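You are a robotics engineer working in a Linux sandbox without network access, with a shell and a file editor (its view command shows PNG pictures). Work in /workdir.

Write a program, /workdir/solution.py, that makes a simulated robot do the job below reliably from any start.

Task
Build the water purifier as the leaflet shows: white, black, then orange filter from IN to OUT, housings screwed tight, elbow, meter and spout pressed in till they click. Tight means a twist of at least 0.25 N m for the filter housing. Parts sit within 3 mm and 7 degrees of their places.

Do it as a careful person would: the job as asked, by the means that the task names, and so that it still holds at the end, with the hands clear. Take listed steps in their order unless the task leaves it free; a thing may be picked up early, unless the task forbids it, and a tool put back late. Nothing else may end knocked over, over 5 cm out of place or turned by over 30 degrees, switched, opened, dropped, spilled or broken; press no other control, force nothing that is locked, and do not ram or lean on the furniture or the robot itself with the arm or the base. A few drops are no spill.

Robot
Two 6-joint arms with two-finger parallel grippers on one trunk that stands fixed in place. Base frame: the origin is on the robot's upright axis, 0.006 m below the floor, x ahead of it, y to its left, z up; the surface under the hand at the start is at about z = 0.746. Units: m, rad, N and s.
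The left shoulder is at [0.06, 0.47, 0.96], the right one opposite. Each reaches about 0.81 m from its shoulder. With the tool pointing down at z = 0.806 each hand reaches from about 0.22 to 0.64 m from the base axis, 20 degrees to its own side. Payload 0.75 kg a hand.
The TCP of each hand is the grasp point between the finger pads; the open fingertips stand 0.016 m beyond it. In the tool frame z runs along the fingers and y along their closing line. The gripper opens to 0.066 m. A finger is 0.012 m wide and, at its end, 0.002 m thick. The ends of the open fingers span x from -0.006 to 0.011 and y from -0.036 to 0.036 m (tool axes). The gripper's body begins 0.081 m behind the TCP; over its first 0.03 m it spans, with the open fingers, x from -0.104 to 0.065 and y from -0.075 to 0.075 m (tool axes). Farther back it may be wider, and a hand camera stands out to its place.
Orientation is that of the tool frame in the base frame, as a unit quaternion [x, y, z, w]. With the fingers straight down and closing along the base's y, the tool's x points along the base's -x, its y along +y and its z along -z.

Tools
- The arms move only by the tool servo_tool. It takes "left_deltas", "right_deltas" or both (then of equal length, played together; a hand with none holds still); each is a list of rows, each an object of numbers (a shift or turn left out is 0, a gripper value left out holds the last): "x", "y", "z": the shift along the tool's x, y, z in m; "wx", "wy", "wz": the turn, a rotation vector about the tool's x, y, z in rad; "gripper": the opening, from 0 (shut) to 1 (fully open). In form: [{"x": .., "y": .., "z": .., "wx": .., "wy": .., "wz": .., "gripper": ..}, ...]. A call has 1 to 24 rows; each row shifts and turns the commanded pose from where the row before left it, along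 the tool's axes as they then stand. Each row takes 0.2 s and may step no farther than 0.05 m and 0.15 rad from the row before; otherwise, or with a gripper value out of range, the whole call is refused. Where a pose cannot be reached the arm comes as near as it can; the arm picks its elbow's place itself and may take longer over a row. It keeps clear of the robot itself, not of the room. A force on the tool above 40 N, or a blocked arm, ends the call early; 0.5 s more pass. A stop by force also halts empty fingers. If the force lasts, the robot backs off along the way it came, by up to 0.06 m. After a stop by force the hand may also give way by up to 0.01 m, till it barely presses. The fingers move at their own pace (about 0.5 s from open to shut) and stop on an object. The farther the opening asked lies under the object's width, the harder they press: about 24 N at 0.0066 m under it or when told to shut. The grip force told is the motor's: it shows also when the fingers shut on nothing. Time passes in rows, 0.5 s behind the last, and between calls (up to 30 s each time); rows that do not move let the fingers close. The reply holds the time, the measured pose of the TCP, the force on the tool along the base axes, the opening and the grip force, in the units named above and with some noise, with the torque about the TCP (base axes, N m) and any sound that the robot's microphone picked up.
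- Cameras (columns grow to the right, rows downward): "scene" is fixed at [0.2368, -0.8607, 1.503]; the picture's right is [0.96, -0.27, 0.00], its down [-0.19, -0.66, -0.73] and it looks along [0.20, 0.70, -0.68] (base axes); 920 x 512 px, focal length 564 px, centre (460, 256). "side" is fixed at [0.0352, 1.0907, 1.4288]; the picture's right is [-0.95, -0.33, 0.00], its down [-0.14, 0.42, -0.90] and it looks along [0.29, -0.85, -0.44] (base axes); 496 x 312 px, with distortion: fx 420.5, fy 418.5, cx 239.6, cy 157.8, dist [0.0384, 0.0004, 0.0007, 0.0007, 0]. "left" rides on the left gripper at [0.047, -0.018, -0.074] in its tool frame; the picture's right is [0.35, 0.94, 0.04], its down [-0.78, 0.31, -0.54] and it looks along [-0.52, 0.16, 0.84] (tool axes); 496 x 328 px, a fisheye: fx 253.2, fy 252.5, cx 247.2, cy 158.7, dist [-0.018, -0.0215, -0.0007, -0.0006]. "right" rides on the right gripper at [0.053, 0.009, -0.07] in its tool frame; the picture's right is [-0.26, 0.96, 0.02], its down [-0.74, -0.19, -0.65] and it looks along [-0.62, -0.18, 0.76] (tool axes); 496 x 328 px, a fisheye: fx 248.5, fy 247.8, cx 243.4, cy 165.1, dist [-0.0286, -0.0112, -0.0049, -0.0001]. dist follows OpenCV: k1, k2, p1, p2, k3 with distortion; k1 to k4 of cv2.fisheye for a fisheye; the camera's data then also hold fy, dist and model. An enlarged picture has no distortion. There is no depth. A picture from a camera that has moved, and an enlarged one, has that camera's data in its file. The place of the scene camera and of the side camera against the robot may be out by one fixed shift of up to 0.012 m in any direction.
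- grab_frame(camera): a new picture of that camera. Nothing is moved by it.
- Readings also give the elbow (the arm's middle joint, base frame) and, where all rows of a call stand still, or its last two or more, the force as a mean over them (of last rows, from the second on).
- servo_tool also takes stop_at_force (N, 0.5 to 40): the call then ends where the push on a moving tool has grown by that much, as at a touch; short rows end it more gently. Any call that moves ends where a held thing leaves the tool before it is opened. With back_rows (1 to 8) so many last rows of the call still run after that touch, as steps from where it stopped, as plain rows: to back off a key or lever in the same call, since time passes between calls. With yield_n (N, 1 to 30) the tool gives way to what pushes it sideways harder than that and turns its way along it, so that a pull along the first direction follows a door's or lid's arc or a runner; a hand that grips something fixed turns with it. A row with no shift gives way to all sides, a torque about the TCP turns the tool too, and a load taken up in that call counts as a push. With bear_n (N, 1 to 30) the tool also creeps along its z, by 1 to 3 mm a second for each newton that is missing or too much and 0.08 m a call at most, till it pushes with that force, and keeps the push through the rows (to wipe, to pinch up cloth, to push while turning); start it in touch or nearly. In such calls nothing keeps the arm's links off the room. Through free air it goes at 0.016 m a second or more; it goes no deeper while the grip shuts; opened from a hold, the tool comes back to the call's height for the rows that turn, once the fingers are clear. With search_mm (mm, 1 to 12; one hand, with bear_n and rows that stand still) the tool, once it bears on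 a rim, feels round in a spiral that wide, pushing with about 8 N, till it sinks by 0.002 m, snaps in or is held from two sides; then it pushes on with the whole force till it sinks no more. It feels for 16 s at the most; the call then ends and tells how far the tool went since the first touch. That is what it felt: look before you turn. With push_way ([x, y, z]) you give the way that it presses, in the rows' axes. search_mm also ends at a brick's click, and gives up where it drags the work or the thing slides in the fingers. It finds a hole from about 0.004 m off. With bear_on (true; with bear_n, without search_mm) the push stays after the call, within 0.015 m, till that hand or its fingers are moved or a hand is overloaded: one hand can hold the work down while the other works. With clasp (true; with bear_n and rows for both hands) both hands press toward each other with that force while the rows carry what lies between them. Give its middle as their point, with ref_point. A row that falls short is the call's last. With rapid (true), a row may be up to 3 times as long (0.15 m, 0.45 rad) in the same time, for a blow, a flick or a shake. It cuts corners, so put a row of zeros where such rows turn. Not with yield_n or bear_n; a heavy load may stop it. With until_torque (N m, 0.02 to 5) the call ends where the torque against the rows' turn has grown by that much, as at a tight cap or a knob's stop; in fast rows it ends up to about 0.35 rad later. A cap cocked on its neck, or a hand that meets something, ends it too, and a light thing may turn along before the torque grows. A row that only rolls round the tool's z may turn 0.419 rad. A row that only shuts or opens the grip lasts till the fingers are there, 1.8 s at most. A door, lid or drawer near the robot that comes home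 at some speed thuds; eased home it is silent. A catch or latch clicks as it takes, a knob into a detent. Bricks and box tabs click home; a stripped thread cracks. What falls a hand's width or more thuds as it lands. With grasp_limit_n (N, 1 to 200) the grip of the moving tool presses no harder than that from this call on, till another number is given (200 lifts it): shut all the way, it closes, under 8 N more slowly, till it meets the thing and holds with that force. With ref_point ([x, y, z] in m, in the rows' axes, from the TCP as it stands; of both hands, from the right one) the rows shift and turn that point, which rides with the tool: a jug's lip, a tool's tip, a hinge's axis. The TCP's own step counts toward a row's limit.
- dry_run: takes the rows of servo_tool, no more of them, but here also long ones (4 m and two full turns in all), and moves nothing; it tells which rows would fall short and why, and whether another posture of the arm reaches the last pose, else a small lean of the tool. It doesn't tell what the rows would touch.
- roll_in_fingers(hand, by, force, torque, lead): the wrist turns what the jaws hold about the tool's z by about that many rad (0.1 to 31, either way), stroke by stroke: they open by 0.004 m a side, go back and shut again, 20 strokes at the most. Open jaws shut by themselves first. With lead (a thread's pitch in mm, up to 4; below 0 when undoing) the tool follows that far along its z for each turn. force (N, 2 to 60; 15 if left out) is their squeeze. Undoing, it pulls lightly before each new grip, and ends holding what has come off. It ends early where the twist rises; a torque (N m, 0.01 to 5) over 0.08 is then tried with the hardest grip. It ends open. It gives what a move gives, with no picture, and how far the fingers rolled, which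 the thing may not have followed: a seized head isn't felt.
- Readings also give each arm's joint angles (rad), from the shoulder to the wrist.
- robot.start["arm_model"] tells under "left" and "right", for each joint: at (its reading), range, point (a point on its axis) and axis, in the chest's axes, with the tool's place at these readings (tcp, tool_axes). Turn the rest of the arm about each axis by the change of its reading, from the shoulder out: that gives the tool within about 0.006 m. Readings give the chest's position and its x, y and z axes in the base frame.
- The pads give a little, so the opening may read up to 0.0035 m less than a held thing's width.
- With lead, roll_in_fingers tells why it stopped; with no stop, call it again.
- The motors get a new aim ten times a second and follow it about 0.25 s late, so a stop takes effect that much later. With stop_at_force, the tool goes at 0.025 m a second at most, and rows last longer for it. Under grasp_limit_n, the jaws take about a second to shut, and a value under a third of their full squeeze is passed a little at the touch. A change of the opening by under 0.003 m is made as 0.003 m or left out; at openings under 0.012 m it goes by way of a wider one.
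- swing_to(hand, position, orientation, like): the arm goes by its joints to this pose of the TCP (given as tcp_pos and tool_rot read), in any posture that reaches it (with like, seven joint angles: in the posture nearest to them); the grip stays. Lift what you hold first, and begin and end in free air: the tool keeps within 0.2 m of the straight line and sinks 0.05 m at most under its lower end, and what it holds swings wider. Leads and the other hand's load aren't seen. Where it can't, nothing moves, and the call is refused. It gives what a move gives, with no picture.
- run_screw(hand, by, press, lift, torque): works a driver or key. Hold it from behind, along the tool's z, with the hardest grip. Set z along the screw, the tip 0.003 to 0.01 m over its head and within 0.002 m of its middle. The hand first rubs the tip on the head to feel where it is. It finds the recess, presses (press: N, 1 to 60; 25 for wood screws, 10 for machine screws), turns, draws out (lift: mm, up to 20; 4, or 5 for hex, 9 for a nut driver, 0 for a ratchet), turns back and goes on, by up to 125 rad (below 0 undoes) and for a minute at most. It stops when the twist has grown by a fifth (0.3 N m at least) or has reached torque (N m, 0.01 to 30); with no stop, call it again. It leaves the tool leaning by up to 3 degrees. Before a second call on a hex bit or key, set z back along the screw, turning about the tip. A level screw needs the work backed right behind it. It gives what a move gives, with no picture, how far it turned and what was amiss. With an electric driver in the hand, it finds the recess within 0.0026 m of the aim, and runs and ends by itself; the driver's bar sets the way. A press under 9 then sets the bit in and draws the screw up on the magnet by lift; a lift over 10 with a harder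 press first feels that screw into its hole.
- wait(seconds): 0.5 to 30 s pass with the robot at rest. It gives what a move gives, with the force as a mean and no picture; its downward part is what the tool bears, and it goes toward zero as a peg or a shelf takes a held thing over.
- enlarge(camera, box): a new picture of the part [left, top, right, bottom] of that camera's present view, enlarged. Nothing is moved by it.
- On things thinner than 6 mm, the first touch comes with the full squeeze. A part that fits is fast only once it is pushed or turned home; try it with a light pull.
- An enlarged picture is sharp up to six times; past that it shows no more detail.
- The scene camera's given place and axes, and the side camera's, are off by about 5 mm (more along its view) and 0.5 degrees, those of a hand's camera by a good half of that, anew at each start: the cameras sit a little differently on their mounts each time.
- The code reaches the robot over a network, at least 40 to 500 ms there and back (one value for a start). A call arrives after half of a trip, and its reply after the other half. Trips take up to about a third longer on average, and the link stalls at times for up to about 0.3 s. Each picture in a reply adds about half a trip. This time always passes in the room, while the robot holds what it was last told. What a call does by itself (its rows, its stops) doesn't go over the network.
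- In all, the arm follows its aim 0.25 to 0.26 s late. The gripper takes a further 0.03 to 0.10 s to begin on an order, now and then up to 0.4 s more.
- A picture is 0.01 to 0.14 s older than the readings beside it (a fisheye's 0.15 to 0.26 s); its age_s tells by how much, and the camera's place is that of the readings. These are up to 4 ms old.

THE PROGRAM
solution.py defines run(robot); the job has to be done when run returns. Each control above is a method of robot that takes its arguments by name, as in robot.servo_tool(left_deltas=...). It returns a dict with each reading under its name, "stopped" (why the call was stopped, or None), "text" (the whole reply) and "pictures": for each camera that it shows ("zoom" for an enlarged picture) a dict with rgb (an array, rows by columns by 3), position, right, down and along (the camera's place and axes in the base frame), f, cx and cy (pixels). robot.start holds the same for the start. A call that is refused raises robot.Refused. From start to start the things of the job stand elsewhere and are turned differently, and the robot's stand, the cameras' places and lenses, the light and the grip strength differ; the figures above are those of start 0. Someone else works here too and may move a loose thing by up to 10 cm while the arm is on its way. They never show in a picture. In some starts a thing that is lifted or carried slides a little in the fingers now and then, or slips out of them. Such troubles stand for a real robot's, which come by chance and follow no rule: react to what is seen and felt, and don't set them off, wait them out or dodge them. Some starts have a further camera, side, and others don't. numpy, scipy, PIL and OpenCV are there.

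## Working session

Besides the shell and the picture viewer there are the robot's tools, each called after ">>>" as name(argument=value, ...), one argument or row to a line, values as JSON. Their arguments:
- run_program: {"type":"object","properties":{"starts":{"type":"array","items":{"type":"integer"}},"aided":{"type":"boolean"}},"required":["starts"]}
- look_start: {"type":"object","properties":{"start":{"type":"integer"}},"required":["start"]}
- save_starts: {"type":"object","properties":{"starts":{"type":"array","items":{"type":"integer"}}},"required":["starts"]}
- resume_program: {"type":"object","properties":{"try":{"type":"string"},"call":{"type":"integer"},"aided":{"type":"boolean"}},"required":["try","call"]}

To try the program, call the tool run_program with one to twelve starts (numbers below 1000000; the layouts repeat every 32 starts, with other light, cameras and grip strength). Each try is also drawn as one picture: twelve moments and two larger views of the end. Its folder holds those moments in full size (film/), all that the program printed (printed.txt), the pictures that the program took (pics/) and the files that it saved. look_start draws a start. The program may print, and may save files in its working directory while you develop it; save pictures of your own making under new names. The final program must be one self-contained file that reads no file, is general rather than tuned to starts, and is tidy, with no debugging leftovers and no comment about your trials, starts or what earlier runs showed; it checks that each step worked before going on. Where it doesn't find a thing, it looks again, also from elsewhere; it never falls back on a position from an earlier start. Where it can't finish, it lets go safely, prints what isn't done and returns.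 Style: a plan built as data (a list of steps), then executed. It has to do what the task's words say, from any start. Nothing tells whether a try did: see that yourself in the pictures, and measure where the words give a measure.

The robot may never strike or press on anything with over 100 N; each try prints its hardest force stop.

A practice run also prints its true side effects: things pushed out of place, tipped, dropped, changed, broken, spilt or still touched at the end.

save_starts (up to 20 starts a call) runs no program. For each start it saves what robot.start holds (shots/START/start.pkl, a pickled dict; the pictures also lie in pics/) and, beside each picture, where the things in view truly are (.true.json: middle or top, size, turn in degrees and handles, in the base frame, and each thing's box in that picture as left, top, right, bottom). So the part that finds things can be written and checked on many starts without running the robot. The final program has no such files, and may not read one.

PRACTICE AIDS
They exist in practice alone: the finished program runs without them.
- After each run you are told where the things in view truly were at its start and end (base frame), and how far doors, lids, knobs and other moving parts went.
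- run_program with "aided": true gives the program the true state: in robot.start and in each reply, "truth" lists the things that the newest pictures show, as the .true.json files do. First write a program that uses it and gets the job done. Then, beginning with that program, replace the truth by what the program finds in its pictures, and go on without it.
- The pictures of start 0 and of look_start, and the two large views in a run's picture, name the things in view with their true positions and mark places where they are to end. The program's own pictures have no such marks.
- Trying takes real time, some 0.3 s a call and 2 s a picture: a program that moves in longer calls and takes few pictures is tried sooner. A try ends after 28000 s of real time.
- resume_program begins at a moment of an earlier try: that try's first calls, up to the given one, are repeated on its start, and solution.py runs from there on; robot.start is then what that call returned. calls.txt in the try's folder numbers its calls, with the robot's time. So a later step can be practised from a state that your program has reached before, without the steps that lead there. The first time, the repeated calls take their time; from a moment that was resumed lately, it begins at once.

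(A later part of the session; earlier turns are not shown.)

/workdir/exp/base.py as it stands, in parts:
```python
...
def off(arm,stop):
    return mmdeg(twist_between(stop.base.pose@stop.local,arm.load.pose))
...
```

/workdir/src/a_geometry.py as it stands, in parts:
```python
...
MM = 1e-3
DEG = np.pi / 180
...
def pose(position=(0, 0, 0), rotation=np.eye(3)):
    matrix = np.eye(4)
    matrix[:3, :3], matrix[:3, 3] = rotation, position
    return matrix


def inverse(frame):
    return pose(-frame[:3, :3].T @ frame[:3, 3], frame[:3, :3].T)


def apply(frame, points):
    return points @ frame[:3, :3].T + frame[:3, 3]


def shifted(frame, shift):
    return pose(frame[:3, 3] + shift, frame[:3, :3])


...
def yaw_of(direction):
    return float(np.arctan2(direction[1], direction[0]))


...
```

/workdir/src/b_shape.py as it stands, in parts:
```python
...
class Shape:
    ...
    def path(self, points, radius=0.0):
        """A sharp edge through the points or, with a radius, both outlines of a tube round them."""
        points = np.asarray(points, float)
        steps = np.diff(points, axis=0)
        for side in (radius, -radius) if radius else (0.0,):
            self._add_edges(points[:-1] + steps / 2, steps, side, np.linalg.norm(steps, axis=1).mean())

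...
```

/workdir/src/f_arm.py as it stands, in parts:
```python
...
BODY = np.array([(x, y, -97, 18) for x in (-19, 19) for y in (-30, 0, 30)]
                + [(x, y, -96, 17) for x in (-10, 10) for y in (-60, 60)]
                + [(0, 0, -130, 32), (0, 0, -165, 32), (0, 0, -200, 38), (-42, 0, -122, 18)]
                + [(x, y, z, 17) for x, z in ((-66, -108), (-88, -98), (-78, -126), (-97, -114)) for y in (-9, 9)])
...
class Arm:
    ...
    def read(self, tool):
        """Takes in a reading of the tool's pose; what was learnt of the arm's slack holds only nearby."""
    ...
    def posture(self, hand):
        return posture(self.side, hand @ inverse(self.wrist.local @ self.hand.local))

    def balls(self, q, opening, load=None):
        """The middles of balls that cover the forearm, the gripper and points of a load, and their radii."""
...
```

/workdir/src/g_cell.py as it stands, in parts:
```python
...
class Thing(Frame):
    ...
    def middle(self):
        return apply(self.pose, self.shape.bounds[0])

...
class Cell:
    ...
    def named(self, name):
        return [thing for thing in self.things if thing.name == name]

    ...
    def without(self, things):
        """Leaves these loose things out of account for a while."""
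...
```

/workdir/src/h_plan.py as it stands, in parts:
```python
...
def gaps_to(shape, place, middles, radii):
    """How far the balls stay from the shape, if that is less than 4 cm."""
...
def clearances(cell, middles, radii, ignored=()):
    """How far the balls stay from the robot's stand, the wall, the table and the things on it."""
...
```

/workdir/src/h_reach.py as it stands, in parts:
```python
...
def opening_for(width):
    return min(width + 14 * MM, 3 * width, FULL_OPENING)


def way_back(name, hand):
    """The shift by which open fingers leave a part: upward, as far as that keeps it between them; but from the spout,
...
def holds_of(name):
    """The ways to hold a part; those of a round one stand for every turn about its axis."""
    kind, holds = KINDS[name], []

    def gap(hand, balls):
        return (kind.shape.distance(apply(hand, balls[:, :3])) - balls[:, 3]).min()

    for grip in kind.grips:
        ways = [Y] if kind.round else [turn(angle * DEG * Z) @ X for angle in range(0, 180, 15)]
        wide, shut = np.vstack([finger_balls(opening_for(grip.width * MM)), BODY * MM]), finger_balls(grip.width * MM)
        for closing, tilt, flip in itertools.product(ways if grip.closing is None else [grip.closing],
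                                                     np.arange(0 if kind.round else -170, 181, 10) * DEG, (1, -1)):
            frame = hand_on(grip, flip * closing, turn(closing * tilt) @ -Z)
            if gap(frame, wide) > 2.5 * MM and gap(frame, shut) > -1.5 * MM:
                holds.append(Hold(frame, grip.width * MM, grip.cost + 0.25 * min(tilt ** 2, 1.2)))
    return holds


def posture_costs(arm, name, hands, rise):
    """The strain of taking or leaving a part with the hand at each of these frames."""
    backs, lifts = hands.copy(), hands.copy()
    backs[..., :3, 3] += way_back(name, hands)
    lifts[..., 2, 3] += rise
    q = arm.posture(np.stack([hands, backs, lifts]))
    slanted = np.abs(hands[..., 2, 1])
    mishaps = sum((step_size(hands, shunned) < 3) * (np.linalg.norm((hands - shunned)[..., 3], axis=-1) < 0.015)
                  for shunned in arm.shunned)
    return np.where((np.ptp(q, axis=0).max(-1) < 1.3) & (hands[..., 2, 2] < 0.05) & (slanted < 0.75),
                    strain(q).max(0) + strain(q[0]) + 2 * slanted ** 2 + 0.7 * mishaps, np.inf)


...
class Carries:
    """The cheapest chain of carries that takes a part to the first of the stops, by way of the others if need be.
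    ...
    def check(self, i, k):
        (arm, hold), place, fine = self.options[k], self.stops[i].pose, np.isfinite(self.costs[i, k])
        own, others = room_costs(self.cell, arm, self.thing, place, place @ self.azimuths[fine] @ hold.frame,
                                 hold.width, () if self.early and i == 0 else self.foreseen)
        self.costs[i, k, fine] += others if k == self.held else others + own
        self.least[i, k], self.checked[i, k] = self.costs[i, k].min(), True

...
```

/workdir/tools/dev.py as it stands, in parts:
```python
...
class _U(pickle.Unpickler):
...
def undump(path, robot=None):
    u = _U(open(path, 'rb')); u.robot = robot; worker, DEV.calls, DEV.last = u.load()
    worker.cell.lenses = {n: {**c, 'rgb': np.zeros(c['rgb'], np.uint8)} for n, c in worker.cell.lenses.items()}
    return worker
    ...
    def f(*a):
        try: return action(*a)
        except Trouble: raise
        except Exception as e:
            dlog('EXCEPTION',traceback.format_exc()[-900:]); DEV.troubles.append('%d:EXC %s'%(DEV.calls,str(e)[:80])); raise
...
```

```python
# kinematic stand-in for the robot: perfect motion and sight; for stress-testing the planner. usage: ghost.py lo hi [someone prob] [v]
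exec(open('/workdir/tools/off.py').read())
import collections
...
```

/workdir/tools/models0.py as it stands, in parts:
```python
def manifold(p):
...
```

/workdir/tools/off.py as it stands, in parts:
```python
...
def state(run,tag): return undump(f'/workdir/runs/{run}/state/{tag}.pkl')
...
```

View /workdir/runs/027_start20/snap/0389_end_scene.jpg

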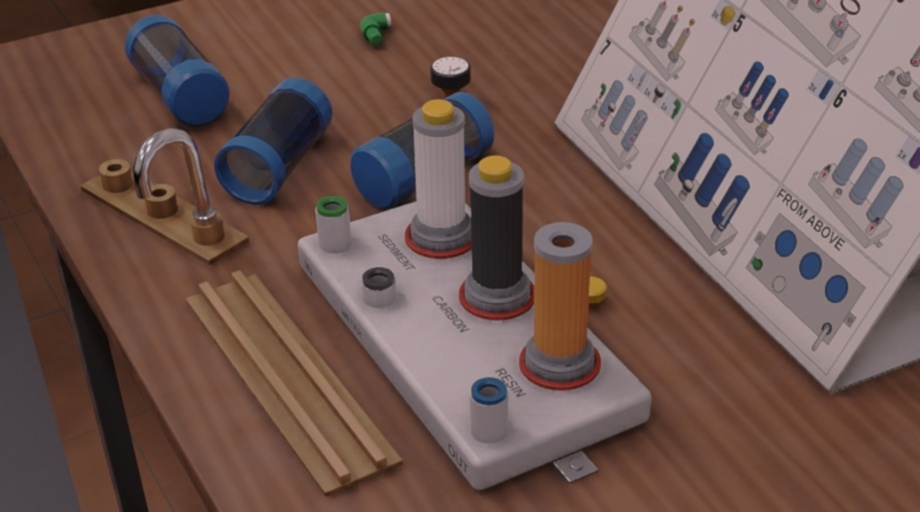

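```bash
cd /workdir && cat > /tmp/t.py <<'EOF'
exec(open('/workdir/tools/off.py').read())
b=state('027_start20','s7'); 
c=b.cell if hasattr(b,'cell') else b
print(type(b))
for t in c.known: print(t.name, np.round((inverse(c.manifold.pose)@t.pose)[:3,3]/MM), np.round(t.pose[:3,2],2))
p=[t for t in c.named('plug') if abs(t.middle[1]-0.014)<0.02][0]
with c.without([o for o in c.loose if o is not p]):
    C=Carries(c,p,[])
    print('finite',np.isfinite(C.costs[0]).sum())
    rows=[]
    for k,(arm,hold) in enumerate(C.options):
        fine=np.isfinite(C.costs[0,k])
        if not fine.any(): continue
        hands=p.pose@C.azimuths[fine]@hold.frame
        backs = way_back(p.name, hands)
        shares = np.linspace(0, 1, 4) ** 1.3
        ways = np.repeat(hands[:, None], len(shares), axis=1)
        ways[..., :3, 3] += backs[:, None] * shares[:, None]
        middles, radii = arm.balls(arm.posture(ways), opening_for(hold.width))
        per={o.name:gaps_to(o.shape,o.pose,middles,radii) for o in c.known if o is not p}
        g=clearances(c,middles,radii,[p])
        tips, body = g[..., radii == 0].min((1, 2)), g[..., radii > 0].min((1, 2))
        for j in range(len(hands)):
            rows.append((min(tips[j]+0.0045,body[j]),arm.side,round(np.degrees(np.arccos(-hands[j,2,2]))),round(hold.width/MM),round(tips[j]/MM,1),round(body[j]/MM,1),min(per,key=lambda n:per[n][j][...,radii>0].min()),round(float(C.costs[0,k][fine][j]),2),round(np.degrees(yaw_of(hands[j,:3,2])))))
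    for r in sorted(rows,reverse=True)[:25]: print(r)
EOF
python3 /tmp/t.py; grep -n "leaflet" src/*.py | head -20; sed -n 1,48p src/h_plan.py
```

```text
<class '__main__.Builder'>
manifold [0. 0. 0.] [0. 0. 1.]
leaflet [182.  20. -29.] [ 0. -0.  1.]
holder [-173.  275.  -30.] [0. 0. 1.]
rack [-164.   28.  -30.] [ 0. -0.  1.]
housing [-102.  253.    0.] [ 0.7  0.8 -0. ]
housing [104. 232.   0.] [-0.9 -0.4 -0. ]
housing [-91. 515.  -0.] [ 0.1 -1.  -0. ]
white filter [  30. -212.  -29.] [ 0. -0.  1.]
black filter [ 105. -148.  -29.] [ 0. -0.  1.]
orange filter [  37. -326.  -29.] [ 0. -0.  1.]
ring [-1. 90. -0.] [-0.  0.  1.]
ring [-0.  0.  0.] [-0. -0.  1.]
ring [  0. -90.  -0.] [ 0. -0.  1.]
meter [127. 312. -29.] [0. 0. 1.]
plug [116.  85. -29.] [ 0. -0.  1.]
plug [ 157. -277.  -29.] [0. 0. 1.]
plug [ 79. -10. -29.] [-0. -0.  1.]
elbow [115. 440. -21.] [0.  1.  0.1]
restrictor [-156. -440.  -30.] [ 0. -0.  1.]
strainer [ -84. -220.  -30.] [ 0. -0.  1.]
spout [-152.  217.  -23.] [-0. -0.  1.]
finite 37
(np.float64(0.0010284623022376402), 'right', 40, 24, np.float64(1.8), np.float64(1.0), 'manifold', 3.35, 30)
(np.float64(0.00024404523155871147), 'left', 40, 24, np.float64(-0.5), np.float64(0.2), 'manifold', 2.19, -40)
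(np.float64(-0.002238973113656716), 'left', 40, 24, np.float64(0.5), np.float64(-2.2), 'manifold', 2.16, -30)
(np.float64(-0.004457148525247208), 'right', 40, 24, np.float64(-0.2), np.float64(-4.5), 'manifold', 2.98, 40)
(np.float64(-0.004851826114783839), 'left', 40, 24, np.float64(3.0), np.float64(-4.9), 'manifold', 3.24, -70)
(np.float64(-0.005197827071901515), 'right', 40, 24, np.float64(-4.3), np.float64(-5.2), 'manifold', 3.02, 30)
(np.float64(-0.006253496459541905), 'left', 40, 24, np.float64(-1.5), np.float64(-6.3), 'manifold', 2.16, -50)
(np.float64(-0.007569410754021304), 'left', 40, 24, np.float64(0.2), np.float64(-7.6), 'manifold', 2.42, -60)
(np.float64(-0.008957518355536152), 'left', 40, 24, np.float64(1.6), np.float64(-9.0), 'manifold', 2.54, -20)
(np.float64(-0.011056990028843292), 'left', 50, 24, np.float64(-2.0), np.float64(-11.1), 'manifold', 2.49, -70)
(np.float64(-0.011109340811845766), 'left', 50, 24, np.float64(-3.9), np.float64(-11.1), 'manifold', 3.47, -30)
(np.float64(-0.012153847126859837), 'right', 40, 24, np.float64(-1.4), np.float64(-12.2), 'manifold', 3.1, 50)
(np.float64(-0.012898033288217328), 'left', 40, 24, np.float64(-4.1), np.float64(-12.9), 'manifold', 2.15, -30)
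(np.float64(-0.013260965896278856), 'left', 40, 24, np.float64(0.7), np.float64(-13.3), 'manifold', 2.3, -60)
(np.float64(-0.013624403824173221), 'left', 40, 24, np.float64(0.3), np.float64(-13.6), 'manifold', 2.4, -20)
(np.float64(-0.013753199657974155), 'right', 50, 24, np.float64(-3.6), np.float64(-13.8), 'manifold', 3.33, 30)
(np.float64(-0.013754867920050526), 'right', 50, 24, np.float64(0.1), np.float64(-13.8), 'manifold', 2.88, 20)
(np.float64(-0.014423168696928407), 'right', 40, 24, np.float64(-1.7), np.float64(-14.4), 'manifold', 3.54, 50)
(np.float64(-0.015254854762630457), 'left', 50, 24, np.float64(-0.6), np.float64(-15.3), 'manifold', 2.65, -10)
(np.float64(-0.015620636508629477), 'left', 50, 24, np.float64(-1.4), np.float64(-15.6), 'manifold', 2.36, -20)
(np.float64(-0.016354717803131667), 'left', 50, 24, np.float64(-4.2), np.float64(-16.4), 'manifold', 2.48, -60)
(np.float64(-0.018258322949929077), 'right', 50, 24, np.float64(-6.4), np.float64(-18.3), 'manifold', 3.84, 50)
(np.float64(-0.01826782718681646), 'right', 50, 24, np.float64(-4.4), np.float64(-18.3), 'manifold', 2.9, 60)
(np.float64(-0.018893251892874198), 'left', 40, 24, np.float64(-1.0), np.float64(-18.9), 'manifold', 2.29, -50)
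(np.float64(-0.022793747517270042), 'left', 60, 24, np.float64(-7.2), np.float64(-22.8), 'manifold', 2.54, -70)
src/a_geometry.py:1:"""Builds the water purifier as its leaflet shows.
src/c_models.py:148:def leaflet_shape():
src/c_models.py:201:    "leaflet": Kind(leaflet_shape()),
src/g_cell.py:11:FIXTURES = ("manifold", "leaflet", "holder", "rack")
src/g_cell.py:79:        self.manifold, self.leaflet, self.holder, self.rack = self.things[:len(FIXTURES)]
src/g_cell.py:113:        self.ground = ConvexHull([thing.middle[:2] for thing in self.known if thing is not self.leaflet])
src/g_cell.py:239:        step = np.clip(shape.bounds[1] / 10, 2 * MM, 9 * MM if thing in (self.manifold, self.leaflet) else 5 * MM)
src/g_cell.py:326:        for kind in dict.fromkeys(("manifold", "leaflet") + PARTS[:-1] + ("holder", "spout")):
src/g_cell.py:333:            elif kind == "leaflet":

# ---------------------------------------------------------------------------------------------------- planning

def strain(q):
    """How hard postures are on an arm: nothing well within its joints' ranges, endless beyond them."""
    room = np.minimum(q - LOWEST, HIGHEST - q)
    return np.where(room.min(-1) < 0, np.inf, (ramp(-room / (0.3, 0.33, 0.55, 0.5, 0.35, 0.3), -1, 0) ** 2).sum(-1))


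def gaps_to(shape, place, middles, radii):
    """How far the balls stay from the shape, if that is less than 4 cm."""
    local = apply(inverse(place), middles)
    near = np.linalg.norm(local - shape.bounds[0], axis=-1) - radii < shape.bounds[1] + 0.04
    gaps = np.full(near.shape, 0.04)
    gaps[near] = np.minimum(shape.distance(local[near]) - np.broadcast_to(radii, near.shape)[near], 0.04)
    return gaps


def clearances(cell, middles, radii, ignored=()):
    """How far the balls stay from the robot's stand, the wall, the table and the things on it."""
    gaps = np.minimum(middles[..., 2] - cell.table.pose[2, 3], WORK_AREA[1, 0] - middles[..., 0]) - radii
    gaps = np.minimum(gaps, gaps_to(stand_shape(), pose(), middles, radii))
    for thing in cell.known:
        if thing not in ignored:
            gaps = np.minimum(gaps, gaps_to(thing.shape, thing.pose, middles, radii))
    return gaps


def retreats(side, q):
    """Postures that lead away from this one: up, back along the tool, and up about the shoulder."""
    start, postures = tool_at(side, q), [q]
    for rise, back in ((0.04, 0), (0.09, 0), (0.15, 0), (0.22, 0), (0.015, 0.04), (0.07, 0.07), (0.14, 0.12)):
        tool = shifted(start, rise * Z - back * start[:3, 2])
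        wrist = apply(tool, -HAND_LENGTH * Z) - SHOULDERS[side]
        tool = shifted(tool, -unit(wrist) * max(norm(wrist) - 0.6, 0))
        postures.append(np.clip(posture(side, tool), np.minimum(LOWEST, q), np.maximum(HIGHEST, q)))
    return postures + [angles - (0, 0.25, 0, 0, 0, 0) for angles in postures[::2]]


def paced(side, corners, pace):
    """Postures a row apart along the corners, which start and end gently."""
    dense = np.vstack([np.linspace(a, b, 20, endpoint=False) for a, b in zip(corners, corners[1:])] + [corners[-1]])
    tools = tool_at(side, dense)
    steps = np.maximum(step_size(tools[:-1], tools[1:]), np.abs(np.diff(dense, axis=0)).max(1) / 0.2)
    lengths = np.r_[0, np.cumsum(steps)]
    rows = np.arange(int(lengths[-1] / pace) + 3)
    speeds = np.minimum(np.minimum((rows + 1) / 2, (rows[::-1] + 0.5) / 2.5), 1)
    marks = np.cumsum(speeds) / speeds.sum() * lengths[-1]
```

```bash
cd /workdir && sed -n 1,70p src/f_arm.py; grep -n "def manifold_shape" -A22 src/c_models.py; grep -n "def plug_shape" -A8 src/c_models.py; grep -n "def leaflet_shape" -A10 src/c_models.py; sed -n 170,221p src/c_models.py
```

```text
# -------------------------------------------------------------------------------------------------------- arms

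FULL_OPENING = 66 * MM
SLACK = spreads(0.4, 0.15)
FRICTION = np.array([2, 12.5, 8, 2.5, 4, 2.5]) * 1e-3
STIFFNESS = np.array([200.0, 285, 270, 75, 56, 9])
JITTER = spreads(0.6, 0.16)
ROW_KEYS = ("x", "y", "z", "wx", "wy", "wz")
# Balls that cover the gripper's body: x, y, z and radius in the tool's frame, in mm.
BODY = np.array([(x, y, -97, 18) for x in (-19, 19) for y in (-30, 0, 30)]
                + [(x, y, -96, 17) for x in (-10, 10) for y in (-60, 60)]
                + [(0, 0, -130, 32), (0, 0, -165, 32), (0, 0, -200, 38), (-42, 0, -122, 18)]
                + [(x, y, z, 17) for x, z in ((-66, -108), (-88, -98), (-78, -126), (-97, -114)) for y in (-9, 9)])


def sag(side, q):
    """By how much the motors' aims must lie off a posture to bear the arm's weight."""
    tool, axes, points = links(side, q)
    middle = tool[..., None, :3, 3] - 0.1 * tool[..., None, :3, 2]
    lags = (axes * cross(middle - points, Z)).sum(-1) * (0, 0.026, 0.024, 0.11, 0.06, 0)
    lags[..., 1] += 0.04 * (axes[..., 1, :] * cross(points[..., 2, :] - points[..., 1, :], Z)).sum(-1)
    return lags


def finger_balls(opening):
    """Balls that cover both fingers: mere points on the blades, larger ones behind."""
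    balls = [(-9, 17, -60, 13), (9, 17, -60, 13)]
    for back in (0, 4, 9, 15, 22, 31, 40, 48, 56):
        near, far, thick = 8.45 + 0.2 * back, -1.55 - 0.365 * back, 1.4 + 0.45 * back
        balls += [(x, y, 16.3 - back, 0) for x, share in ((near, 1), ((near + far) / 2, 0.8), (far, 0.6))
                  for y in (0.1 * back, share * thick)]
    balls = np.array(balls) * MM + (0, opening / 2, 0, 0)
    return np.vstack([balls, balls * (1, -1, 1, 1)])


def arm_shape(side, q):
    """The bulk of an arm without its fingers, in the base frame."""
    shape, (tool, _, points) = Shape(), links(side, q)
    shape.rod(points[1] / MM - 200 * Z, points[1] / MM, 60)
    for a, b in zip(points[1:4], [*points[2:4], apply(tool, -0.1 * Z)]):
        shape.rod(a / MM, b / MM, 36)
    for box in (((-30, 30), (-75, 75), (-112, -81)), ((-105, -30), (-24, 24), (-135, -88)),
                ((-20, 20), (-55, 55), (-81, -40)), ((20, 68), (-22, 22), (-95, -68))):
        shape.hull(apply(tool, np.array(list(itertools.product(*box))) * MM) / MM)
    return shape


@functools.cache
def stand_shape():
    """The robot's platform and the feet of its arms, in the base frame."""
    shape = Shape()
    shape.hull(list(itertools.product((-300, 190), (-620, 620), (700, 850))))
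    for shoulder in SHOULDERS.values():
        shape.rod(shoulder / MM - 200 * Z, shoulder / MM + 40 * Z, 85)
    return shape


def step_size(a, b):
    """The size of the steps between frames, in rows at full pace."""
    cosine = ((a[..., :3, :3] * b[..., :3, :3]).sum((-1, -2)) - 1) / 2
    return np.maximum(np.linalg.norm(a[..., :3, 3] - b[..., :3, 3], axis=-1) / 0.048,
                      np.arccos(np.clip(cosine, -1, 1)) / 0.145)


class Drive:
    """Learns how far an arm's joints trail their aims, and aims so that they arrive."""

    def __init__(self, side, q):
        self.side = side
3:def manifold_shape():
4-    """Its frame: at the foot of the middle boss, x away from the ports, y toward IN, z up."""
5-    shape, edge = Shape(3.0), 6.3
6-    shape.colour = "white"
7-    corners = [(-96.2, -143.7), (36.2, -143.7), (36.2, 143.7), (-96.2, 143.7)]
8-    levels = (-edge, edge - 30)
9-    for level in levels:
10-        shape.loop([(*corner, level) for corner in corners], edge)
11-    for corner in corners:
12-        shape.line((*corner, levels[0]), (*corner, levels[1]), edge)
13-    shape.hull([np.add((*corner, level), edge * unit(way)) for corner in corners for level in levels
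14-                for way in itertools.product((-1, 0, 1), repeat=3) if any(way)])
15-    shape.paint([(x, y, 0) for x in (-32, 32) for y in (-130, -45, 45, 130)])
16-    for (x, y, top), colour in zip(PORTS.values(), ("green", "any", "blue")):
17-        shape.colour = "white"
18-        shape.drum(13, 0, top - 4, (x, y, 0), rims=(True, False), painted=False)
19-        shape.colour = colour
20-        shape.drum(12, top - 4, top, (x, y, 0), painted=False)
21-        shape.circle((x, y, top), 8.2)
22-        shape.paint(ring_of((x, y, top), 10, Z, 6))
23-    shape.colour = "grey"
24-    for y in BOSSES.values():
25-        shape.drum(24.5, 0, 14, (0, y, 0), painted=False)
56:def plug_shape():
57-    shape = Shape(2.0)
58-    shape.colour = "yellow"
59-    shape.drum(7.1, 0, 8.5, rims=(True, False), painted=False)
60-    shape.drum(12, 8.5, 16)
61-    shape.rod((0, 0, 16), (0, 0, 17), 11)
62-    shape.paint(np.vstack([ring_of((0, 0, 17), 7, Z, 6), ring_of((0, 0, 0), 4, Z, 3)]))
63-    return shape
64-
148:def leaflet_shape():
149-    """The board leans back from its foot, which lies along y."""
150-    shape, up = Shape(12.0), np.array([np.sin(30 * DEG), 0, np.cos(30 * DEG)])
151-    shape.colour = "white"
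152-    corners = [y * Y + rise * up + 3 * Z for y, rise in ((-210, 0), (210, 0), (210, 297), (-210, 297))]
153-    shape.loop(corners)
154-    shape.hull(corners + [(150, y, 0) for y in (-170, 170)])
155-    shape.paint([y * Y + rise * up + 4 * Z for y, rise in itertools.product((-202, 202), (20, 100, 180, 280))])
156-    return shape
157-
158-
    return shape


BOSSES = {"white": 90, "black": 0, "orange": -90}
PORTS = {"IN": (-78, 125, 38), "METER": (-78, 45, 20), "OUT": (-78, -125, 38)}
HOLDER_SOCKETS = (-60, 0, 60)
SOCKET_FLOOR = 7
RACK_HEIGHT = 13.8
MANIFOLD_HEIGHT = 30
# Corners of a finger, with y counted outward from half the opening.
FINGER = np.array([(8.45, 0, 16.3), (-1.55, 0, 16.3), (8.45, 1.4, 16.3), (-1.55, 1.4, 16.3), (-18.3, 4.7, -29.7),
                   (14.5, 15.3, -14.7), (19.6, 7, -40), (19, 26, -40), (-21, 6, -40), (-21, 14, -40)])

# A place for the fingers: the point between the pads (mm), the width there, how far that point lies from the
# fingertips, how much it is disliked, the way that the fingers close (None: any way across the part's axis), and the
# height on the part that fingers from above must not pass.
Grip = namedtuple("Grip", "point width bite cost closing floor", defaults=(0, None, None))
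# A kind of thing: what points down as it stands or lies, the likeliest first; the ways in which it may be put down;
# whether it is round; and the poses, in its own frame, in which it looks much the same.
Kind = namedtuple("Kind", "shape downs relays grips round twins", defaults=((-Z,), (), (), False, ()))

FILTER_GRIPS = (Grip((0, 0, 83), 38.5, 10), Grip((0, 0, 65), 38, 10, 0.4))
HOUSING_GRIPS = (Grip((0, 0, 110), 58.6, 10), Grip((0, 0, 85), 57, 10, 0.2), Grip((0, 0, 110), 58.6, 5, 0.8),
                 Grip((0, 0, 35), 57, 5, 1.2), Grip((0, 0, 9), 58.6, 6, 1.5))
INSERT_GRIPS = (Grip((0, 0, 13.5), 12, 4, floor=8),)
ELBOW_GRIPS = (Grip((8, 0, 36.5), 33, 3.5, 0, X), Grip((0, 0, 32), 17, 6, 0, Y))
SPOUT_GRIPS = (Grip((0, 0, 33), 11.8, 6, floor=25.5), Grip((0, 0, 50), 11.8, 6, 0.6), Grip((0, 0, 76), 11.8, 8, 1.2))
ELBOW_DOWNS = (Y - 0.05 * Z, -Y - 0.05 * Z)
ELBOW_TWINS = [pose(0.0407 * Z, turn(np.pi * unit(axis))) @ pose(-0.0407 * Z) for axis in (X, Z, X - Z)]
KINDS = {
    "manifold": Kind(manifold_shape()),
    "leaflet": Kind(leaflet_shape()),
    "holder": Kind(holder_shape()),
    "rack": Kind(rack_shape()),
    "ring": Kind(ring_shape(), (-Z,), (-Z,), (Grip((0, 27.3, 2.5), 5, 2.5, floor=0),), True),
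    **{f"{colour} filter": Kind(filter_shape(colour), (-Z, X), (-Z,), FILTER_GRIPS, True) for colour in BOSSES},
    "plug": Kind(plug_shape(), (-Z, Z, X - 0.55 * Z, X), (-Z,), (Grip((0, 0, 13), 24, 3, floor=9.5),), True),
    "housing": Kind(housing_shape(), (X, -Z, Z), (-Z, X), HOUSING_GRIPS, True, (pose(0.123 * Z, turn(np.pi * X)),)),
    "strainer": Kind(insert_shape("any", "grey"), (-Z, X), (-Z,), INSERT_GRIPS, True),
    "restrictor": Kind(insert_shape("purple", "purple"), (-Z, X), (-Z,), INSERT_GRIPS, True),
    "meter": Kind(meter_shape(), (-Z, Z, X - 0.48 * Z), (-Z,), (Grip((0, 0, 34), 38, 7),), True),
    "elbow": Kind(elbow_shape(), ELBOW_DOWNS, ELBOW_DOWNS, ELBOW_GRIPS, False, ELBOW_TWINS),
    "spout": Kind(spout_shape(), (Y, -Y), (Y, -Y), SPOUT_GRIPS),
}


def resting(shape, down):
    """The pose of a shape that rests on the plane z = 0 with its middle over the origin."""
    rotation = turn_onto(unit(down), -Z)
    middle = rotation @ shape.bounds[0] * (abs(down[2]) < 1)
    lowest = min([(corners @ rotation[2]).min() for corners, _ in shape.hulls] or [(shape.skin @ rotation[2]).min()])
    return pose((-middle[0], -middle[1], -lowest), rotation)
```

```bash
cd /workdir && cat > /tmp/t.py <<'EOF'
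exec(open('/workdir/tools/off.py').read())
import inspect
src=open('/workdir/src/h_reach.py').read(); f=src[src.index('@functools.cache\ndef holds_of'):src.index('def posture_costs')]
exec(f.replace('181, 10) * DEG','181, 2.5) * DEG'))
b=state('027_start20','s7'); 
c=b.cell
p=[t for t in c.named('plug') if abs(t.middle[1]-0.014)<0.02][0]
for a in c.arms.values(): print(np.round(a.body[len(BODY):]/MM))
with c.without([o for o in c.loose if o is not p]):
    C=Carries(c,p,[])
    print('finite',np.isfinite(C.costs[0]).sum())
    rows=[]
    for k,(arm,hold) in enumerate(C.options):
        fine=np.isfinite(C.costs[0,k])
        if not fine.any(): continue
        hands=p.pose@C.azimuths[fine]@hold.frame
        backs = way_back(p.name, hands)
        shares = np.linspace(0, 1, 4) ** 1.3
        ways = np.repeat(hands[:, None], len(shares), axis=1)
        ways[..., :3, 3] += backs[:, None] * shares[:, None]
        middles, radii = arm.balls(arm.posture(ways), opening_for(hold.width))
        per={o.name:gaps_to(o.shape,o.pose,middles,radii) for o in c.known if o is not p}
        g=clearances(c,middles,radii,[p])
        tips, body = g[..., radii == 0].min((1, 2)), g[..., radii > 0].min((1, 2))
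        for j in range(len(hands)):
            rows.append((round(float(min(tips[j]+0.0045,body[j]))/MM,1),arm.side,round(np.degrees(np.arccos(-hands[j,2,2])),1).item(),'camdown' if hands[j,2,0]<0 else 'camup',round(tips[j]/MM,1).item(),round(body[j]/MM,1).item(),min(per,key=lambda n:per[n][j][...,radii>0].min()),round(float(C.costs[0,k][fine][j]),2),round(np.degrees(yaw_of(hands[j,:3,2])))))
    for r in sorted(rows,reverse=True)[:25]: print(r)
EOF
python3 /tmp/t.py; sed -n 105,174p src/f_arm.py
```

```text
[[ 56. -20. -80.  16.]
 [ 37. -20. -92.  12.]]
[[ 58.   9. -77.  16.]
 [ 38.   9. -89.  12.]]
finite 165
(7.4, 'left', 32.5, 'camdown', 3.1, 7.4, 'manifold', 3.27, -40)
(5.7, 'left', 32.5, 'camdown', 1.2, 6.6, 'manifold', 3.51, -50)
(5.1, 'left', 35.0, 'camdown', 2.2, 5.1, 'manifold', 2.62, -40)
(2.6, 'left', 37.5, 'camdown', 1.1, 2.6, 'manifold', 2.21, -40)
(2.4, 'left', 35.0, 'camdown', -0.1, 2.4, 'manifold', 2.78, -50)
(2.0, 'left', 35.0, 'camdown', 2.8, 2.0, 'manifold', 2.86, -30)
(1.3, 'left', 35.0, 'camdown', 2.3, 1.3, 'manifold', 3.49, -60)
(1.0, 'right', 40.0, 'camdown', 1.8, 1.0, 'manifold', 3.35, 30)
(0.2, 'left', 40.0, 'camdown', -0.5, 0.2, 'manifold', 2.19, -40)
(-0.3, 'left', 37.5, 'camdown', 1.7, -0.3, 'manifold', 2.37, -30)
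(-1.8, 'right', 42.5, 'camdown', -0.2, -1.8, 'manifold', 2.87, 30)
(-1.8, 'left', 42.5, 'camdown', -1.2, -1.8, 'manifold', 2.5, -40)
(-2.0, 'left', 37.5, 'camdown', -0.8, -2.0, 'manifold', 2.32, -50)
(-2.2, 'left', 40.0, 'camdown', 0.5, -2.2, 'manifold', 2.16, -30)
(-2.3, 'left', 32.5, 'camup', 0.3, -2.3, 'manifold', 3.67, -30)
(-2.6, 'left', 42.5, 'camdown', 0.0, -2.6, 'manifold', 3.03, -70)
(-3.2, 'left', 45.0, 'camdown', -2.6, -3.2, 'manifold', 3.07, -40)
(-3.2, 'left', 37.5, 'camdown', 1.3, -3.2, 'manifold', 2.83, -60)
(-3.3, 'left', 42.5, 'camdown', -0.7, -3.3, 'manifold', 2.27, -30)
(-3.7, 'left', 45.0, 'camdown', -1.0, -3.7, 'manifold', 2.76, -70)
(-3.8, 'left', 45.0, 'camdown', -1.8, -3.8, 'manifold', 2.59, -30)
(-3.9, 'left', 35.0, 'camup', 1.6, -3.9, 'manifold', 3.21, -20)
(-4.5, 'right', 40.0, 'camdown', -0.2, -4.5, 'manifold', 2.98, 40)
(-4.8, 'right', 45.0, 'camdown', -2.1, -4.8, 'manifold', 2.8, 30)
(-4.9, 'left', 40.0, 'camup', 3.0, -4.9, 'manifold', 3.24, -70)
                             self.command)
        slopes = np.c_[rates, rates * self.way, -lever(self.command[:3, 3])]
        noise = JITTER + rates @ np.diag(np.square(self.friction * (1.12 - np.abs(self.way)))) @ rates.T
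        spread = slopes @ self.covariance @ slopes.T + noise
        excess = np.abs(miss[:3]) - 4 * np.sqrt(np.diag(spread)[:3])
        if excess.max() > 0.01 or (miss[2] < 0 and excess[2] > 2.5 * MM):
            self.doubt_command(spreads(norm(miss[:3]) / MM, norm(miss[3:]) / DEG))
            return False
        gain = np.linalg.solve(spread, slopes @ self.covariance).T
        step = gain @ miss
        self.covariance -= gain @ slopes @ self.covariance
        self.bias += step[:6]
        self.friction = np.clip(self.friction + step[6:12], 0.3 * FRICTION, 2.5 * FRICTION)
        self.command = nudged(self.command, step[12:], np.zeros(3))
        return True


class Arm:
    """One arm. Its postures are the true joint angles, as far as they are known. Its way out is the opening and the
    shift that free its fingers; it shuns the frames of the hand at which something went wrong."""

    def __init__(self, estimate, side, start):
        self.side, self.load, self.opening = side, None, FULL_OPENING
        self.way_out, self.shunned, self.tries_with_load = None, [], 0
        self.joints = Joints(estimate, side)
        self.wrist = Frame(estimate, self.joints, pose(), SLACK)
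        self.hand = Frame(estimate, self.wrist, pose(), spreads(0.5, 0.2))
        tool = self.tool_in(start)
        self.joints.read = posture(side, tool)
        self.mount = inverse(tool) @ picture_pose(start["pictures"][side])
        self.camera = Frame(estimate, self.wrist, self.mount, spreads(3.5, 0.4))
        self.drive = Drive(side, self.joints.read)
        lens = self.mount[:3, 3] - 0.009 * self.mount[:3, 2]
        self.body = np.vstack([BODY * MM, np.r_[lens, 0.016], np.r_[lens * (0.65, 1, 1.15), 0.012]])

    @property
    def q(self):
        return self.joints.angles

    def tool_in(self, reply):
        return pose(reply[f"{self.side}_tcp_pos"], Rotation.from_quat(reply[f"{self.side}_tool_rot"]).as_matrix())

    def read(self, tool):
        """Takes in a reading of the tool's pose; what was learnt of the arm's slack holds only nearby."""
        q = posture(self.side, tool)
        kept = np.exp(-np.abs(q - self.joints.read).sum() / 0.8)
        self.joints.read = q
        self.wrist.local = nudged(pose(), kept * twist_between(pose(), self.wrist.local))
        self.wrist.fade(kept)
        self.wrist.loosen((1 - kept ** 2) * SLACK)

    def posture(self, hand):
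        return posture(self.side, hand @ inverse(self.wrist.local @ self.hand.local))

    def balls(self, q, opening, load=None):
        """The middles of balls that cover the forearm, the gripper and points of a load, and their radii."""
        tool, _, points = links(self.side, q)
        local = np.vstack([finger_balls(opening), self.body] + ([] if load is None else [np.c_[load, 0 * load[:, 0]]]))
        middles = local[:, :3] @ np.swapaxes(tool[..., :3, :3], -1, -2) + tool[..., None, :3, 3]
        shares = np.linspace(0.15, 1, 6)[:, None]
        forearm = points[..., None, 3, :] * (1 - shares) + points[..., None, 2, :] * shares
        return np.concatenate([middles, forearm], -2), np.r_[local[:, 3], np.full(len(shares), 0.036)]

    def screens(self, own_view):
        """The shapes with which the arm hides things, and their poses."""
        fingers = (fingers_shape(round(self.opening / MM)), self.hand.pose)
        return [fingers] if own_view else [fingers, (arm_shape(self.side, self.q), pose())]
```

```bash
cd /workdir && cat > /tmp/t.py <<'EOF'
exec(open('/workdir/tools/off.py').read())
import sys
step=float(sys.argv[1]); mx=float(sys.argv[2]); name=sys.argv[3]
src=open('/workdir/src/h_reach.py').read(); f=src[src.index('@functools.cache\ndef holds_of'):src.index('def posture_costs')]
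exec(f.replace('181, 10) * DEG',f'181, {step}) * DEG'))
b=state('027_start20','s7'); 
c=b.cell
p=c.named(name)[0]
d=np.array([mx-0.51,-0.05,0])
for t in (c.manifold,c.leaflet): t.local=shifted(t.local,d)
out=f'step {step} mx {mx} {name}\n'
with c.without([o for o in c.loose if o is not p]):
  for x in range(150,55,-10):
    out+=f'{x:4d} '
    for y in range(200,-201,-20):
        w=apply(c.manifold.local,np.array([x,y,0])*MM); p.local=p.local.copy(); p.local[:2,3]=w[:2]
        C=Carries(c,p,[])
        for k in np.flatnonzero(np.isfinite(C.least[0])): C.check(0,k)
        m=C.least[0].min()
        out+='#' if np.isinf(m) else str(min(9,int(m)))
    out+='\n'
print(out)
EOF
nproc; for n in plug strainer; do for s in 10 5; do for m in 0.49 0.52 0.55; do python3 /tmp/t.py $s $m $n > /tmp/o_${n}_${s}_$m.txt & done; done; wait; for s in 10 5; do paste /tmp/o_${n}_${s}_*.txt; done; done
```

```text
2
step 10.0 mx 0.49 plug	step 10.0 mx 0.52 plug	step 10.0 mx 0.55 plug
 150 111111223#53222111111	 150 1111223######43222111	 150 11223############3322
 140 111111123#42221111111	 140 1111123######43221111	 140 112234##########33222
 130 111111122#32221111111	 130 1111122######32211111	 130 111223#########422211
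 120 111111122432211111111	 120 11111123####432111111	 120 111123#########322111
 110 111111112332211111111	 110 11111123###3322111111	 110 111122########3221111
 100 111111112332111111111	 100 11111112##3#421111111	 100 1111123#######2211111
  90 111111112321111111111	  90 111111124434211111111	  90 1111112######32211111
  80 111111112211111111111	  80 111111123#42211111111	  80 11111234###4#32211111
  70 111111123221111111111	  70 11111235##32211111111	  70 1111237#####323211111
  60 11111224#332111111111	  60 1111235##5#3322111111	  60 111246######432221111
		
step 5.0 mx 0.49 plug	step 5.0 mx 0.52 plug	step 5.0 mx 0.55 plug
 150 111111223#53222111111	 150 1111223######43222111	 150 112235##########43322
 140 111111123532221111111	 140 11111234#####33221111	 140 112224##########32222
 130 111111122432221111111	 130 11111223#####32211111	 130 111223#########422211
 120 111111122432211111111	 120 11111123####432111111	 120 1111224#######4222111
 110 111111112322211111111	 110 11111122###3321111111	 110 1111223#######3221111
 100 111111112322111111111	 100 11111112##33321111111	 100 1111123######52211111
  90 111111112221111111111	  90 111111124433211111111	  90 1111112######32211111
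  80 111111112211111111111	  80 111111123432211111111	  80 11111234###4332211111
  70 111111123221111111111	  70 111112334432211111111	  70 1111237####4323211111
  60 11111224#332111111111	  60 1111235##5#3221111111	  60 111236######432221111
		
step 10.0 mx 0.49 strainer	step 10.0 mx 0.52 strainer	step 10.0 mx 0.55 strainer
 150 111111223#53322111111	 150 1111223######53222111	 150 11223############3322
 140 111111223#42222111111	 140 1111123######43221111	 140 112235##########43222
 130 111111123#33221111111	 130 1111122######33211111	 130 111223#########422211
 120 111111123432221111111	 120 11111123####432111111	 120 111123#########322111
 110 111111112332211111111	 110 11111123###3432111111	 110 111122########3221111
 100 111111112332111111111	 100 11111112##4#421111111	 100 1111123#######2211111
  90 111111112321111111111	  90 111111124435311111111	  90 1111112######32211111
  80 111111112221111111111	  80 111111123#32211111111	  80 11111124#####32211111
  70 111111112221111111111	  70 111111234#32122111111	  70 11111236####332211111
  60 111112345332111111111	  60 1111234###63222211111	  60 111245######432221111
		
step 5.0 mx 0.49 strainer	step 5.0 mx 0.52 strainer	step 5.0 mx 0.55 strainer
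 150 111111223#53222111111	 150 1111223######43222111	 150 11223###########53322
 140 111111223542221111111	 140 11111234#####33221111	 140 112235##########32222
 130 111111123433221111111	 130 11111223#####33211111	 130 111223#########422211
 120 111111123432211111111	 120 11111123####432111111	 120 1111225#######4322111
 110 111111112322211111111	 110 11111123###3432111111	 110 1111223#######3221111
 100 111111112322111111111	 100 11111112##43321111111	 100 1111123######52211111
  90 111111112321111111111	  90 111111124433211111111	  90 11111124#####32211111
  80 111111112221111111111	  80 111111123422211111111	  80 11111124####322111111
  70 111111112221111111111	  70 111111234632121111111	  70 11111236###6322211111
  60 111112245332111111111	  60 1111234###63222211111	  60 111245######432221111
		
```

```bash
cd /workdir && cat > /tmp/u.py <<'EOF'
exec(open('/workdir/tools/off.py').read())
import re
seen={}
for d in sorted(glob.glob('/workdir/runs/0*_start*'),reverse=True):
    n=int(d.split('start')[1])%32
    if n in seen or not os.path.exists(d+'/state/s5.pkl'): continue
    try: c=undump(d+'/state/s5.pkl').cell
    except Exception as e: continue
    seen[n]=1
    s=f'{n:2d} man {np.round(c.manifold.pose[:2,3]/MM)} leaf {np.round((inverse(c.manifold.pose)@c.leaflet.pose)[:2,3]/MM)} '
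    for t in c.loose:
        q=(inverse(c.manifold.pose)@t.pose)[:3,3]/MM
        if q[0]>30 and abs(q[1])<170: s+=f' {t.name} {q[0]:.0f},{q[1]:.0f};'
    seen[n]=s
for n in sorted(seen): print(seen[n])
EOF
python3 /tmp/u.py
```

```text
 0 man [ 544. -135.] leaf [195. -69.] 
 1 man [559. -16.] leaf [198.  -3.]  housing 109,94; white filter 87,-116; plug 128,120;
 2 man [528. -57.] leaf [191.   7.] 
 3 man [504. -98.] leaf [183. -45.]  black filter 128,-99; strainer 77,-21;
 4 man [ 490. -130.] leaf [180. -55.] 
 5 man [488. -94.] leaf [198.  25.]  housing 140,83; plug 124,-14; strainer 108,-82;
 6 man [588. -77.] leaf [202.  26.]  housing 116,144; orange filter 122,-56;
 7 man [490. -54.] leaf [157. -58.]  orange filter 105,-66;
 8 man [ 484. -111.] leaf [187. -30.]  orange filter 105,61; plug 75,-123; plug 70,-69;
 9 man [578. 115.] leaf [189.  30.]  housing 132,155; housing 100,-94;
10 man [ 553. -104.] leaf [187.  54.]  plug 115,-53; plug 93,22;
11 man [ 498. -180.] leaf [169. -40.]  white filter 77,21; black filter 102,-146; plug 115,-25;
12 man [ 500. -126.] leaf [206.   2.]  plug 113,-51;
13 man [497. -62.] leaf [180.  24.]  housing 76,-19; orange filter 62,-69;
14 man [527. -88.] leaf [158.  43.] 
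15 man [459.  16.] leaf [186.  26.]  plug 110,-23;
16 man [512. -17.] leaf [189.  -2.]  black filter 76,-109; plug 88,-34;
17 man [487. -59.] leaf [189. -54.]  black filter 120,-87; plug 90,55;
18 man [527. -49.] leaf [169.   7.]  plug 92,-94;
19 man [ 550. -150.] leaf [198.  38.]  black filter 87,-164; plug 56,-11;
20 man [510.  12.] leaf [182.  20.]  black filter 106,-148; plug 116,85; plug 79,-10;
21 man [524. -42.] leaf [165.  32.]  plug 102,-120; restrictor 80,-59;
```

```bash
cd /workdir && cat > /tmp/u.py <<'EOF'
exec(open('/workdir/tools/off.py').read())
for pair in ((3,35),(5,37)):
  for n in pair:
    for d in sorted(glob.glob(f'/workdir/runs/0*_start{n}'),reverse=True):
        try: c=undump(d+'/state/s4.pkl').cell
        except Exception as e: continue
        print(n,' '.join(f'{t.name[:4]} {t.middle[0]/MM:.0f},{t.middle[1]/MM:.0f}' for t in sorted(c.known,key=lambda t:(t.name,t.middle[1])))); break
EOF
python3 /tmp/u.py; cat src/i_move.py
```

```text
3 blac 643,-181 elbo 489,126 hold 343,153 hous 597,188 hous 449,256 hous 371,368 leaf 757,-117 mani 475,-102 mete 502,364 oran 576,-345 plug 667,-335 plug 466,-329 plug 495,-298 rack 324,-178 rest 603,-267 ring 327,-266 ring 323,-178 ring 321,-91 spou 420,-235 stra 584,-109 whit 424,-435
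35 blac 643,-181 elbo 489,125 hold 343,153 hous 598,187 hous 450,256 hous 372,367 leaf 766,-110 mani 474,-102 mete 503,363 oran 575,-344 plug 666,-335 plug 465,-328 plug 494,-298 rack 323,-177 rest 602,-267 ring 326,-265 ring 321,-90 ring 492,-9 spou 326,90 stra 583,-109 whit 422,-434
5 blac 325,-412 elbo 331,100 hold 360,218 hous 596,42 hous 715,246 hous 408,371 leaf 761,-59 mani 458,-94 mete 545,213 oran 508,-330 plug 614,-456 plug 588,-316 plug 613,-108 rack 311,-68 rest 530,130 ring 332,-156 ring 310,-68 ring 289,19 spou 387,-219 stra 597,-177 whit 359,-309
37 blac 328,-412 elbo 332,99 hold 360,217 hous 596,41 hous 712,247 hous 407,371 leaf 761,-57 mani 458,-94 mete 543,213 oran 509,-329 plug 615,-453 plug 589,-314 plug 612,-107 rack 313,-69 rest 529,130 ring 312,-69 ring 488,-4 ring 290,18 spou 308,177 stra 597,-176 whit 361,-308

# ------------------------------------------------------------------------------------------------------ moving

def trimmed(trim, aside, most):
    """A sideways correction of the aim, once the hand is found so far aside of its line."""
    return np.clip(trim - unit(aside) * max(norm(aside) - MM, 0), -most, most)


class Mover:
    """Moves the arms, one at a time."""

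    def __init__(self, robot):
        self.robot, self.cell = robot, Cell(robot)
        self.parkings = {side: parking(self.cell, arm) for side, arm in self.cell.arms.items()}

    def servo(self, arm, rows, **options):
        """Plays the rows up to their end or a stop; gives the last reply."""
        for first in range(0, len(rows), 24):
            held_at = arm.opening
            reply = self.robot.servo_tool(**{f"{arm.side}_deltas": rows[first:first + 24]}, **options)
            self.cell.read(reply)
            if reply["stopped"]:
                arm.drive.lose_command(arm.joints.read)
            if arm.load:
                heard = str(reply.get("heard"))
                arm.load.clicked = "pop" not in heard and (arm.load.clicked or "snap" in heard or "click" in heard)
                if arm.opening < 0.3 * held_at or "left the tool" in (reply["stopped"] or ""):
                    thing, arm.load, arm.way_out = arm.load, None, (0, BACKING * Z)
                    thing.lose()
                    raise Trouble(f"the {thing.name} slipped out of the fingers")
            if reply["stopped"]:
                break
        return reply

    def follow(self, arm, path, push=None, **options):
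        """Takes the arm through the postures: in free air, or else in touch and pushing down that hard."""
        before = arm.joints.read
        path = np.clip(path, LOWEST - 0.08, HIGHEST + 0.08) - arm.joints.offsets
        reply = self.servo(arm, arm.drive.rows(before, path, push or 0) + [{}], **options)
        if push is None and (reply["stopped"] or not arm.drive.learn(before, arm.joints.read)):
            raise Trouble(f"something held the {arm.side} arm up")
        return reply

    def glide(self, arm, hand, push=None):
        path = straight(arm, hand)
        if path is None:
            raise Trouble(f"the {arm.side} arm cannot go straight there")
        return self.follow(arm, path, push)

    def set_opening(self, arm, opening):
        self.servo(arm, [{"gripper": float(np.clip(opening / FULL_OPENING, 0, 1))}])

    def draw(self, arm, start, way, length, step, hardest):
        """Takes the hand out of a tight place, step by step along a line from the start. Where it catches, it eases
        off, is steered back to the line and pulls harder. Gives the start as it had to be aimed at."""
        trim, pull, gone = np.zeros(3), 0, 0
        while gone < length:
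            self.glide(arm, shifted(start, (gone + step) * way + trim), -pull)
            moved = (arm.hand.pose - start)[:3, 3]
            before, gone = gone, moved @ way
            trim = trimmed(trim, moved - gone * way, 5 * MM)
            if gone - before < step / 5:
                self.glide(arm, shifted(start, (gone - MM) * way + trim), 0)
                if pull >= hardest:
                    raise Trouble(f"the {arm.side} hand is caught")
                pull += 6
        return shifted(start, trim)

    def back_off(self, arm):
        """Opens the fingers, unless they carry something, and takes them away from what they were at."""
        if arm.way_out and not arm.load:
            (opening, shift), arm.way_out, start = arm.way_out, None, arm.hand.pose
            if arm.opening < opening - 3 * MM:
                self.set_opening(arm, opening)
            self.glide(arm, shifted(self.draw(arm, start, unit(shift), 0.018, 0.013, 12), shift), 0)

    def park(self, *arms):
        for arm in arms:
            if np.abs(arm.q - self.parkings[arm.side]).max() > 0.25:
                self.follow(arm, route(self.cell, arm, self.parkings[arm.side], 0.9))

    def park_both(self):
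        self.park(*self.cell.arms.values())

    def travel(self, arm, goal):
        self.park(*(other for other in self.cell.arms.values() if other is not arm))
        self.follow(arm, route(self.cell, arm, goal, 0.7 if arm.load else 0.9))


# ----------------------------------------------------------------------------------------------------- finding

class Finder(Mover):
    """Finds the things, and finds them again."""

    def survey(self):
        cell = self.cell
        self.park_both()
        for name in cell.fixed_cameras:
            if len(cell.known) < len(cell.things):
                cell.survey(name, cell.panorama(name))
        if not (cell.manifold.parent or self.locate(cell.manifold)):
            raise Trouble("the manifold was not found")
        cell.watch(cell.manifold, cell.fixed_cameras)

    def calibrate(self, side):
        """Learns the errors of an arm and of its camera from views of the manifold and of the fingers."""
        cell, arm, good = self.cell, self.cell.arms[side], 0
        point = apply(cell.manifold.pose, np.array([-0.03, 0.04 if side == "left" else -0.04, 0]))
        for i, goal in enumerate(viewpoints(cell, arm, point, 7)):
            self.set_opening(arm, FULL_OPENING if i % 2 == 0 else 40 * MM)
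            self.travel(arm, goal)
            view = cell.panorama(side)
            if i < 4:
                cell.see_fingers(view, arm)
            good += bool(cell.see(view, cell.manifold))
            if good > 3:
                cell.survey(side, view)
        if good < 4:
            raise Trouble(f"the {side} hand's camera did not see the manifold often enough")

    def stations(self, point, count, across=None):
        """Brings the nearer hand's camera to places from which it faces the point; gives its name at each."""
        arm = self.cell.arms[min(HANDS, key=lambda side: norm(SHOULDERS[side] - point))]
        for goal in viewpoints(self.cell, arm, point, count, across):
            self.set_opening(arm, FULL_OPENING)
            self.travel(arm, goal)
            yield arm.side

    def views(self, last_seen):
        """Views that may show a missing thing, the likeliest first, each with the region to search."""
        cell, level = self.cell, self.cell.table.pose[2, 3]
        if last_seen is not None:
            for name in self.stations(np.r_[last_seen[:2], level], 2):
                yield name, cell.panorama(name), (last_seen, 0.14)
        self.park_both()
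        for name in cell.fixed_cameras:
            yield name, cell.panorama(name), None
        for y, x in itertools.product((0.1, 0.4, -0.15, -0.5), (0.38, 0.68)):
            for name in self.stations(np.array([x, y, level]), 1):
                yield name, cell.panorama(name), (np.array([x, y]), 0.22)

    def see_in_port(self, thing, local):
        """Tells whether a bent fitting is seen near that pose on the manifold. One view may mistake its turn, so it is
        looked at from five sides, and the median of what they tell is taken."""
        cell, twists = self.cell, []
        thing.set(cell.manifold, local, PORT_DOUBT)
        self.park_both()
        stations = self.stations(thing.middle, 5 - len(cell.fixed_cameras), thing.pose[:3, 1])
        for name in itertools.chain(cell.fixed_cameras, stations):
            if any(cell.watch(thing, [name], [cell.manifold], 0.08)):
                twists.append(twist_between(local, thing.local))
            thing.set(cell.manifold, local, PORT_DOUBT)
        if len(twists) > 1:
            thing.set(cell.manifold, nudged(local, np.median(twists, axis=0)), spreads(0.4, np.array([0.5, 0.5, 0.8])))
        return len(twists) > 1

    def see_at(self, thing, base, local):
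        """Tells whether the thing is seen near that pose on the base; if not, it counts as lost."""
        cell = self.cell
        thing.set(base, local, rest_doubt(thing.kind, local, 3, 4) if base is cell.table else SEAT_DOUBT)
        near = [side for side in HANDS if norm(cell.cameras[side].pose[:3, 3] - thing.middle) < 0.45]
        if base is cell.table:
            seen = any(cell.watch(thing, near)) or any(cell.watch(thing, cell.fixed_cameras))
        elif thing.kind.round:
            seen = any(cell.watch(thing, near + cell.fixed_cameras, [base], max(0.05, thing.shape.bounds[1] + 0.02)))
        else:
            seen = self.see_in_port(thing, local)
        if not seen:
            thing.lose()
        return seen

    def locate(self, thing, guess=None):
        """Looks for a lost thing at the guess (a base and a pose on it) and in every way that it may rest."""
        cell = self.cell
        for name, view, near in self.views(thing.last_seen):
            if guess:
                self.see_at(thing, *guess)
            if not thing.parent and thing.name in FITTINGS:
                cell.search_sockets(name, view, thing)
            if not thing.parent:
                cell.search(name, view, [thing], thing.kind.downs, near)
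            if thing.parent:
                return True
        thing.blanks.clear()
        return False

    def find_the_rest(self):
        """Looks from elsewhere for the parts that the first views did not show."""
        cell, views = self.cell, self.views(None)
        while cell.missing and (found := next(views, None)):
            cell.survey(*found[:2])
        cell.mark_ground()
```

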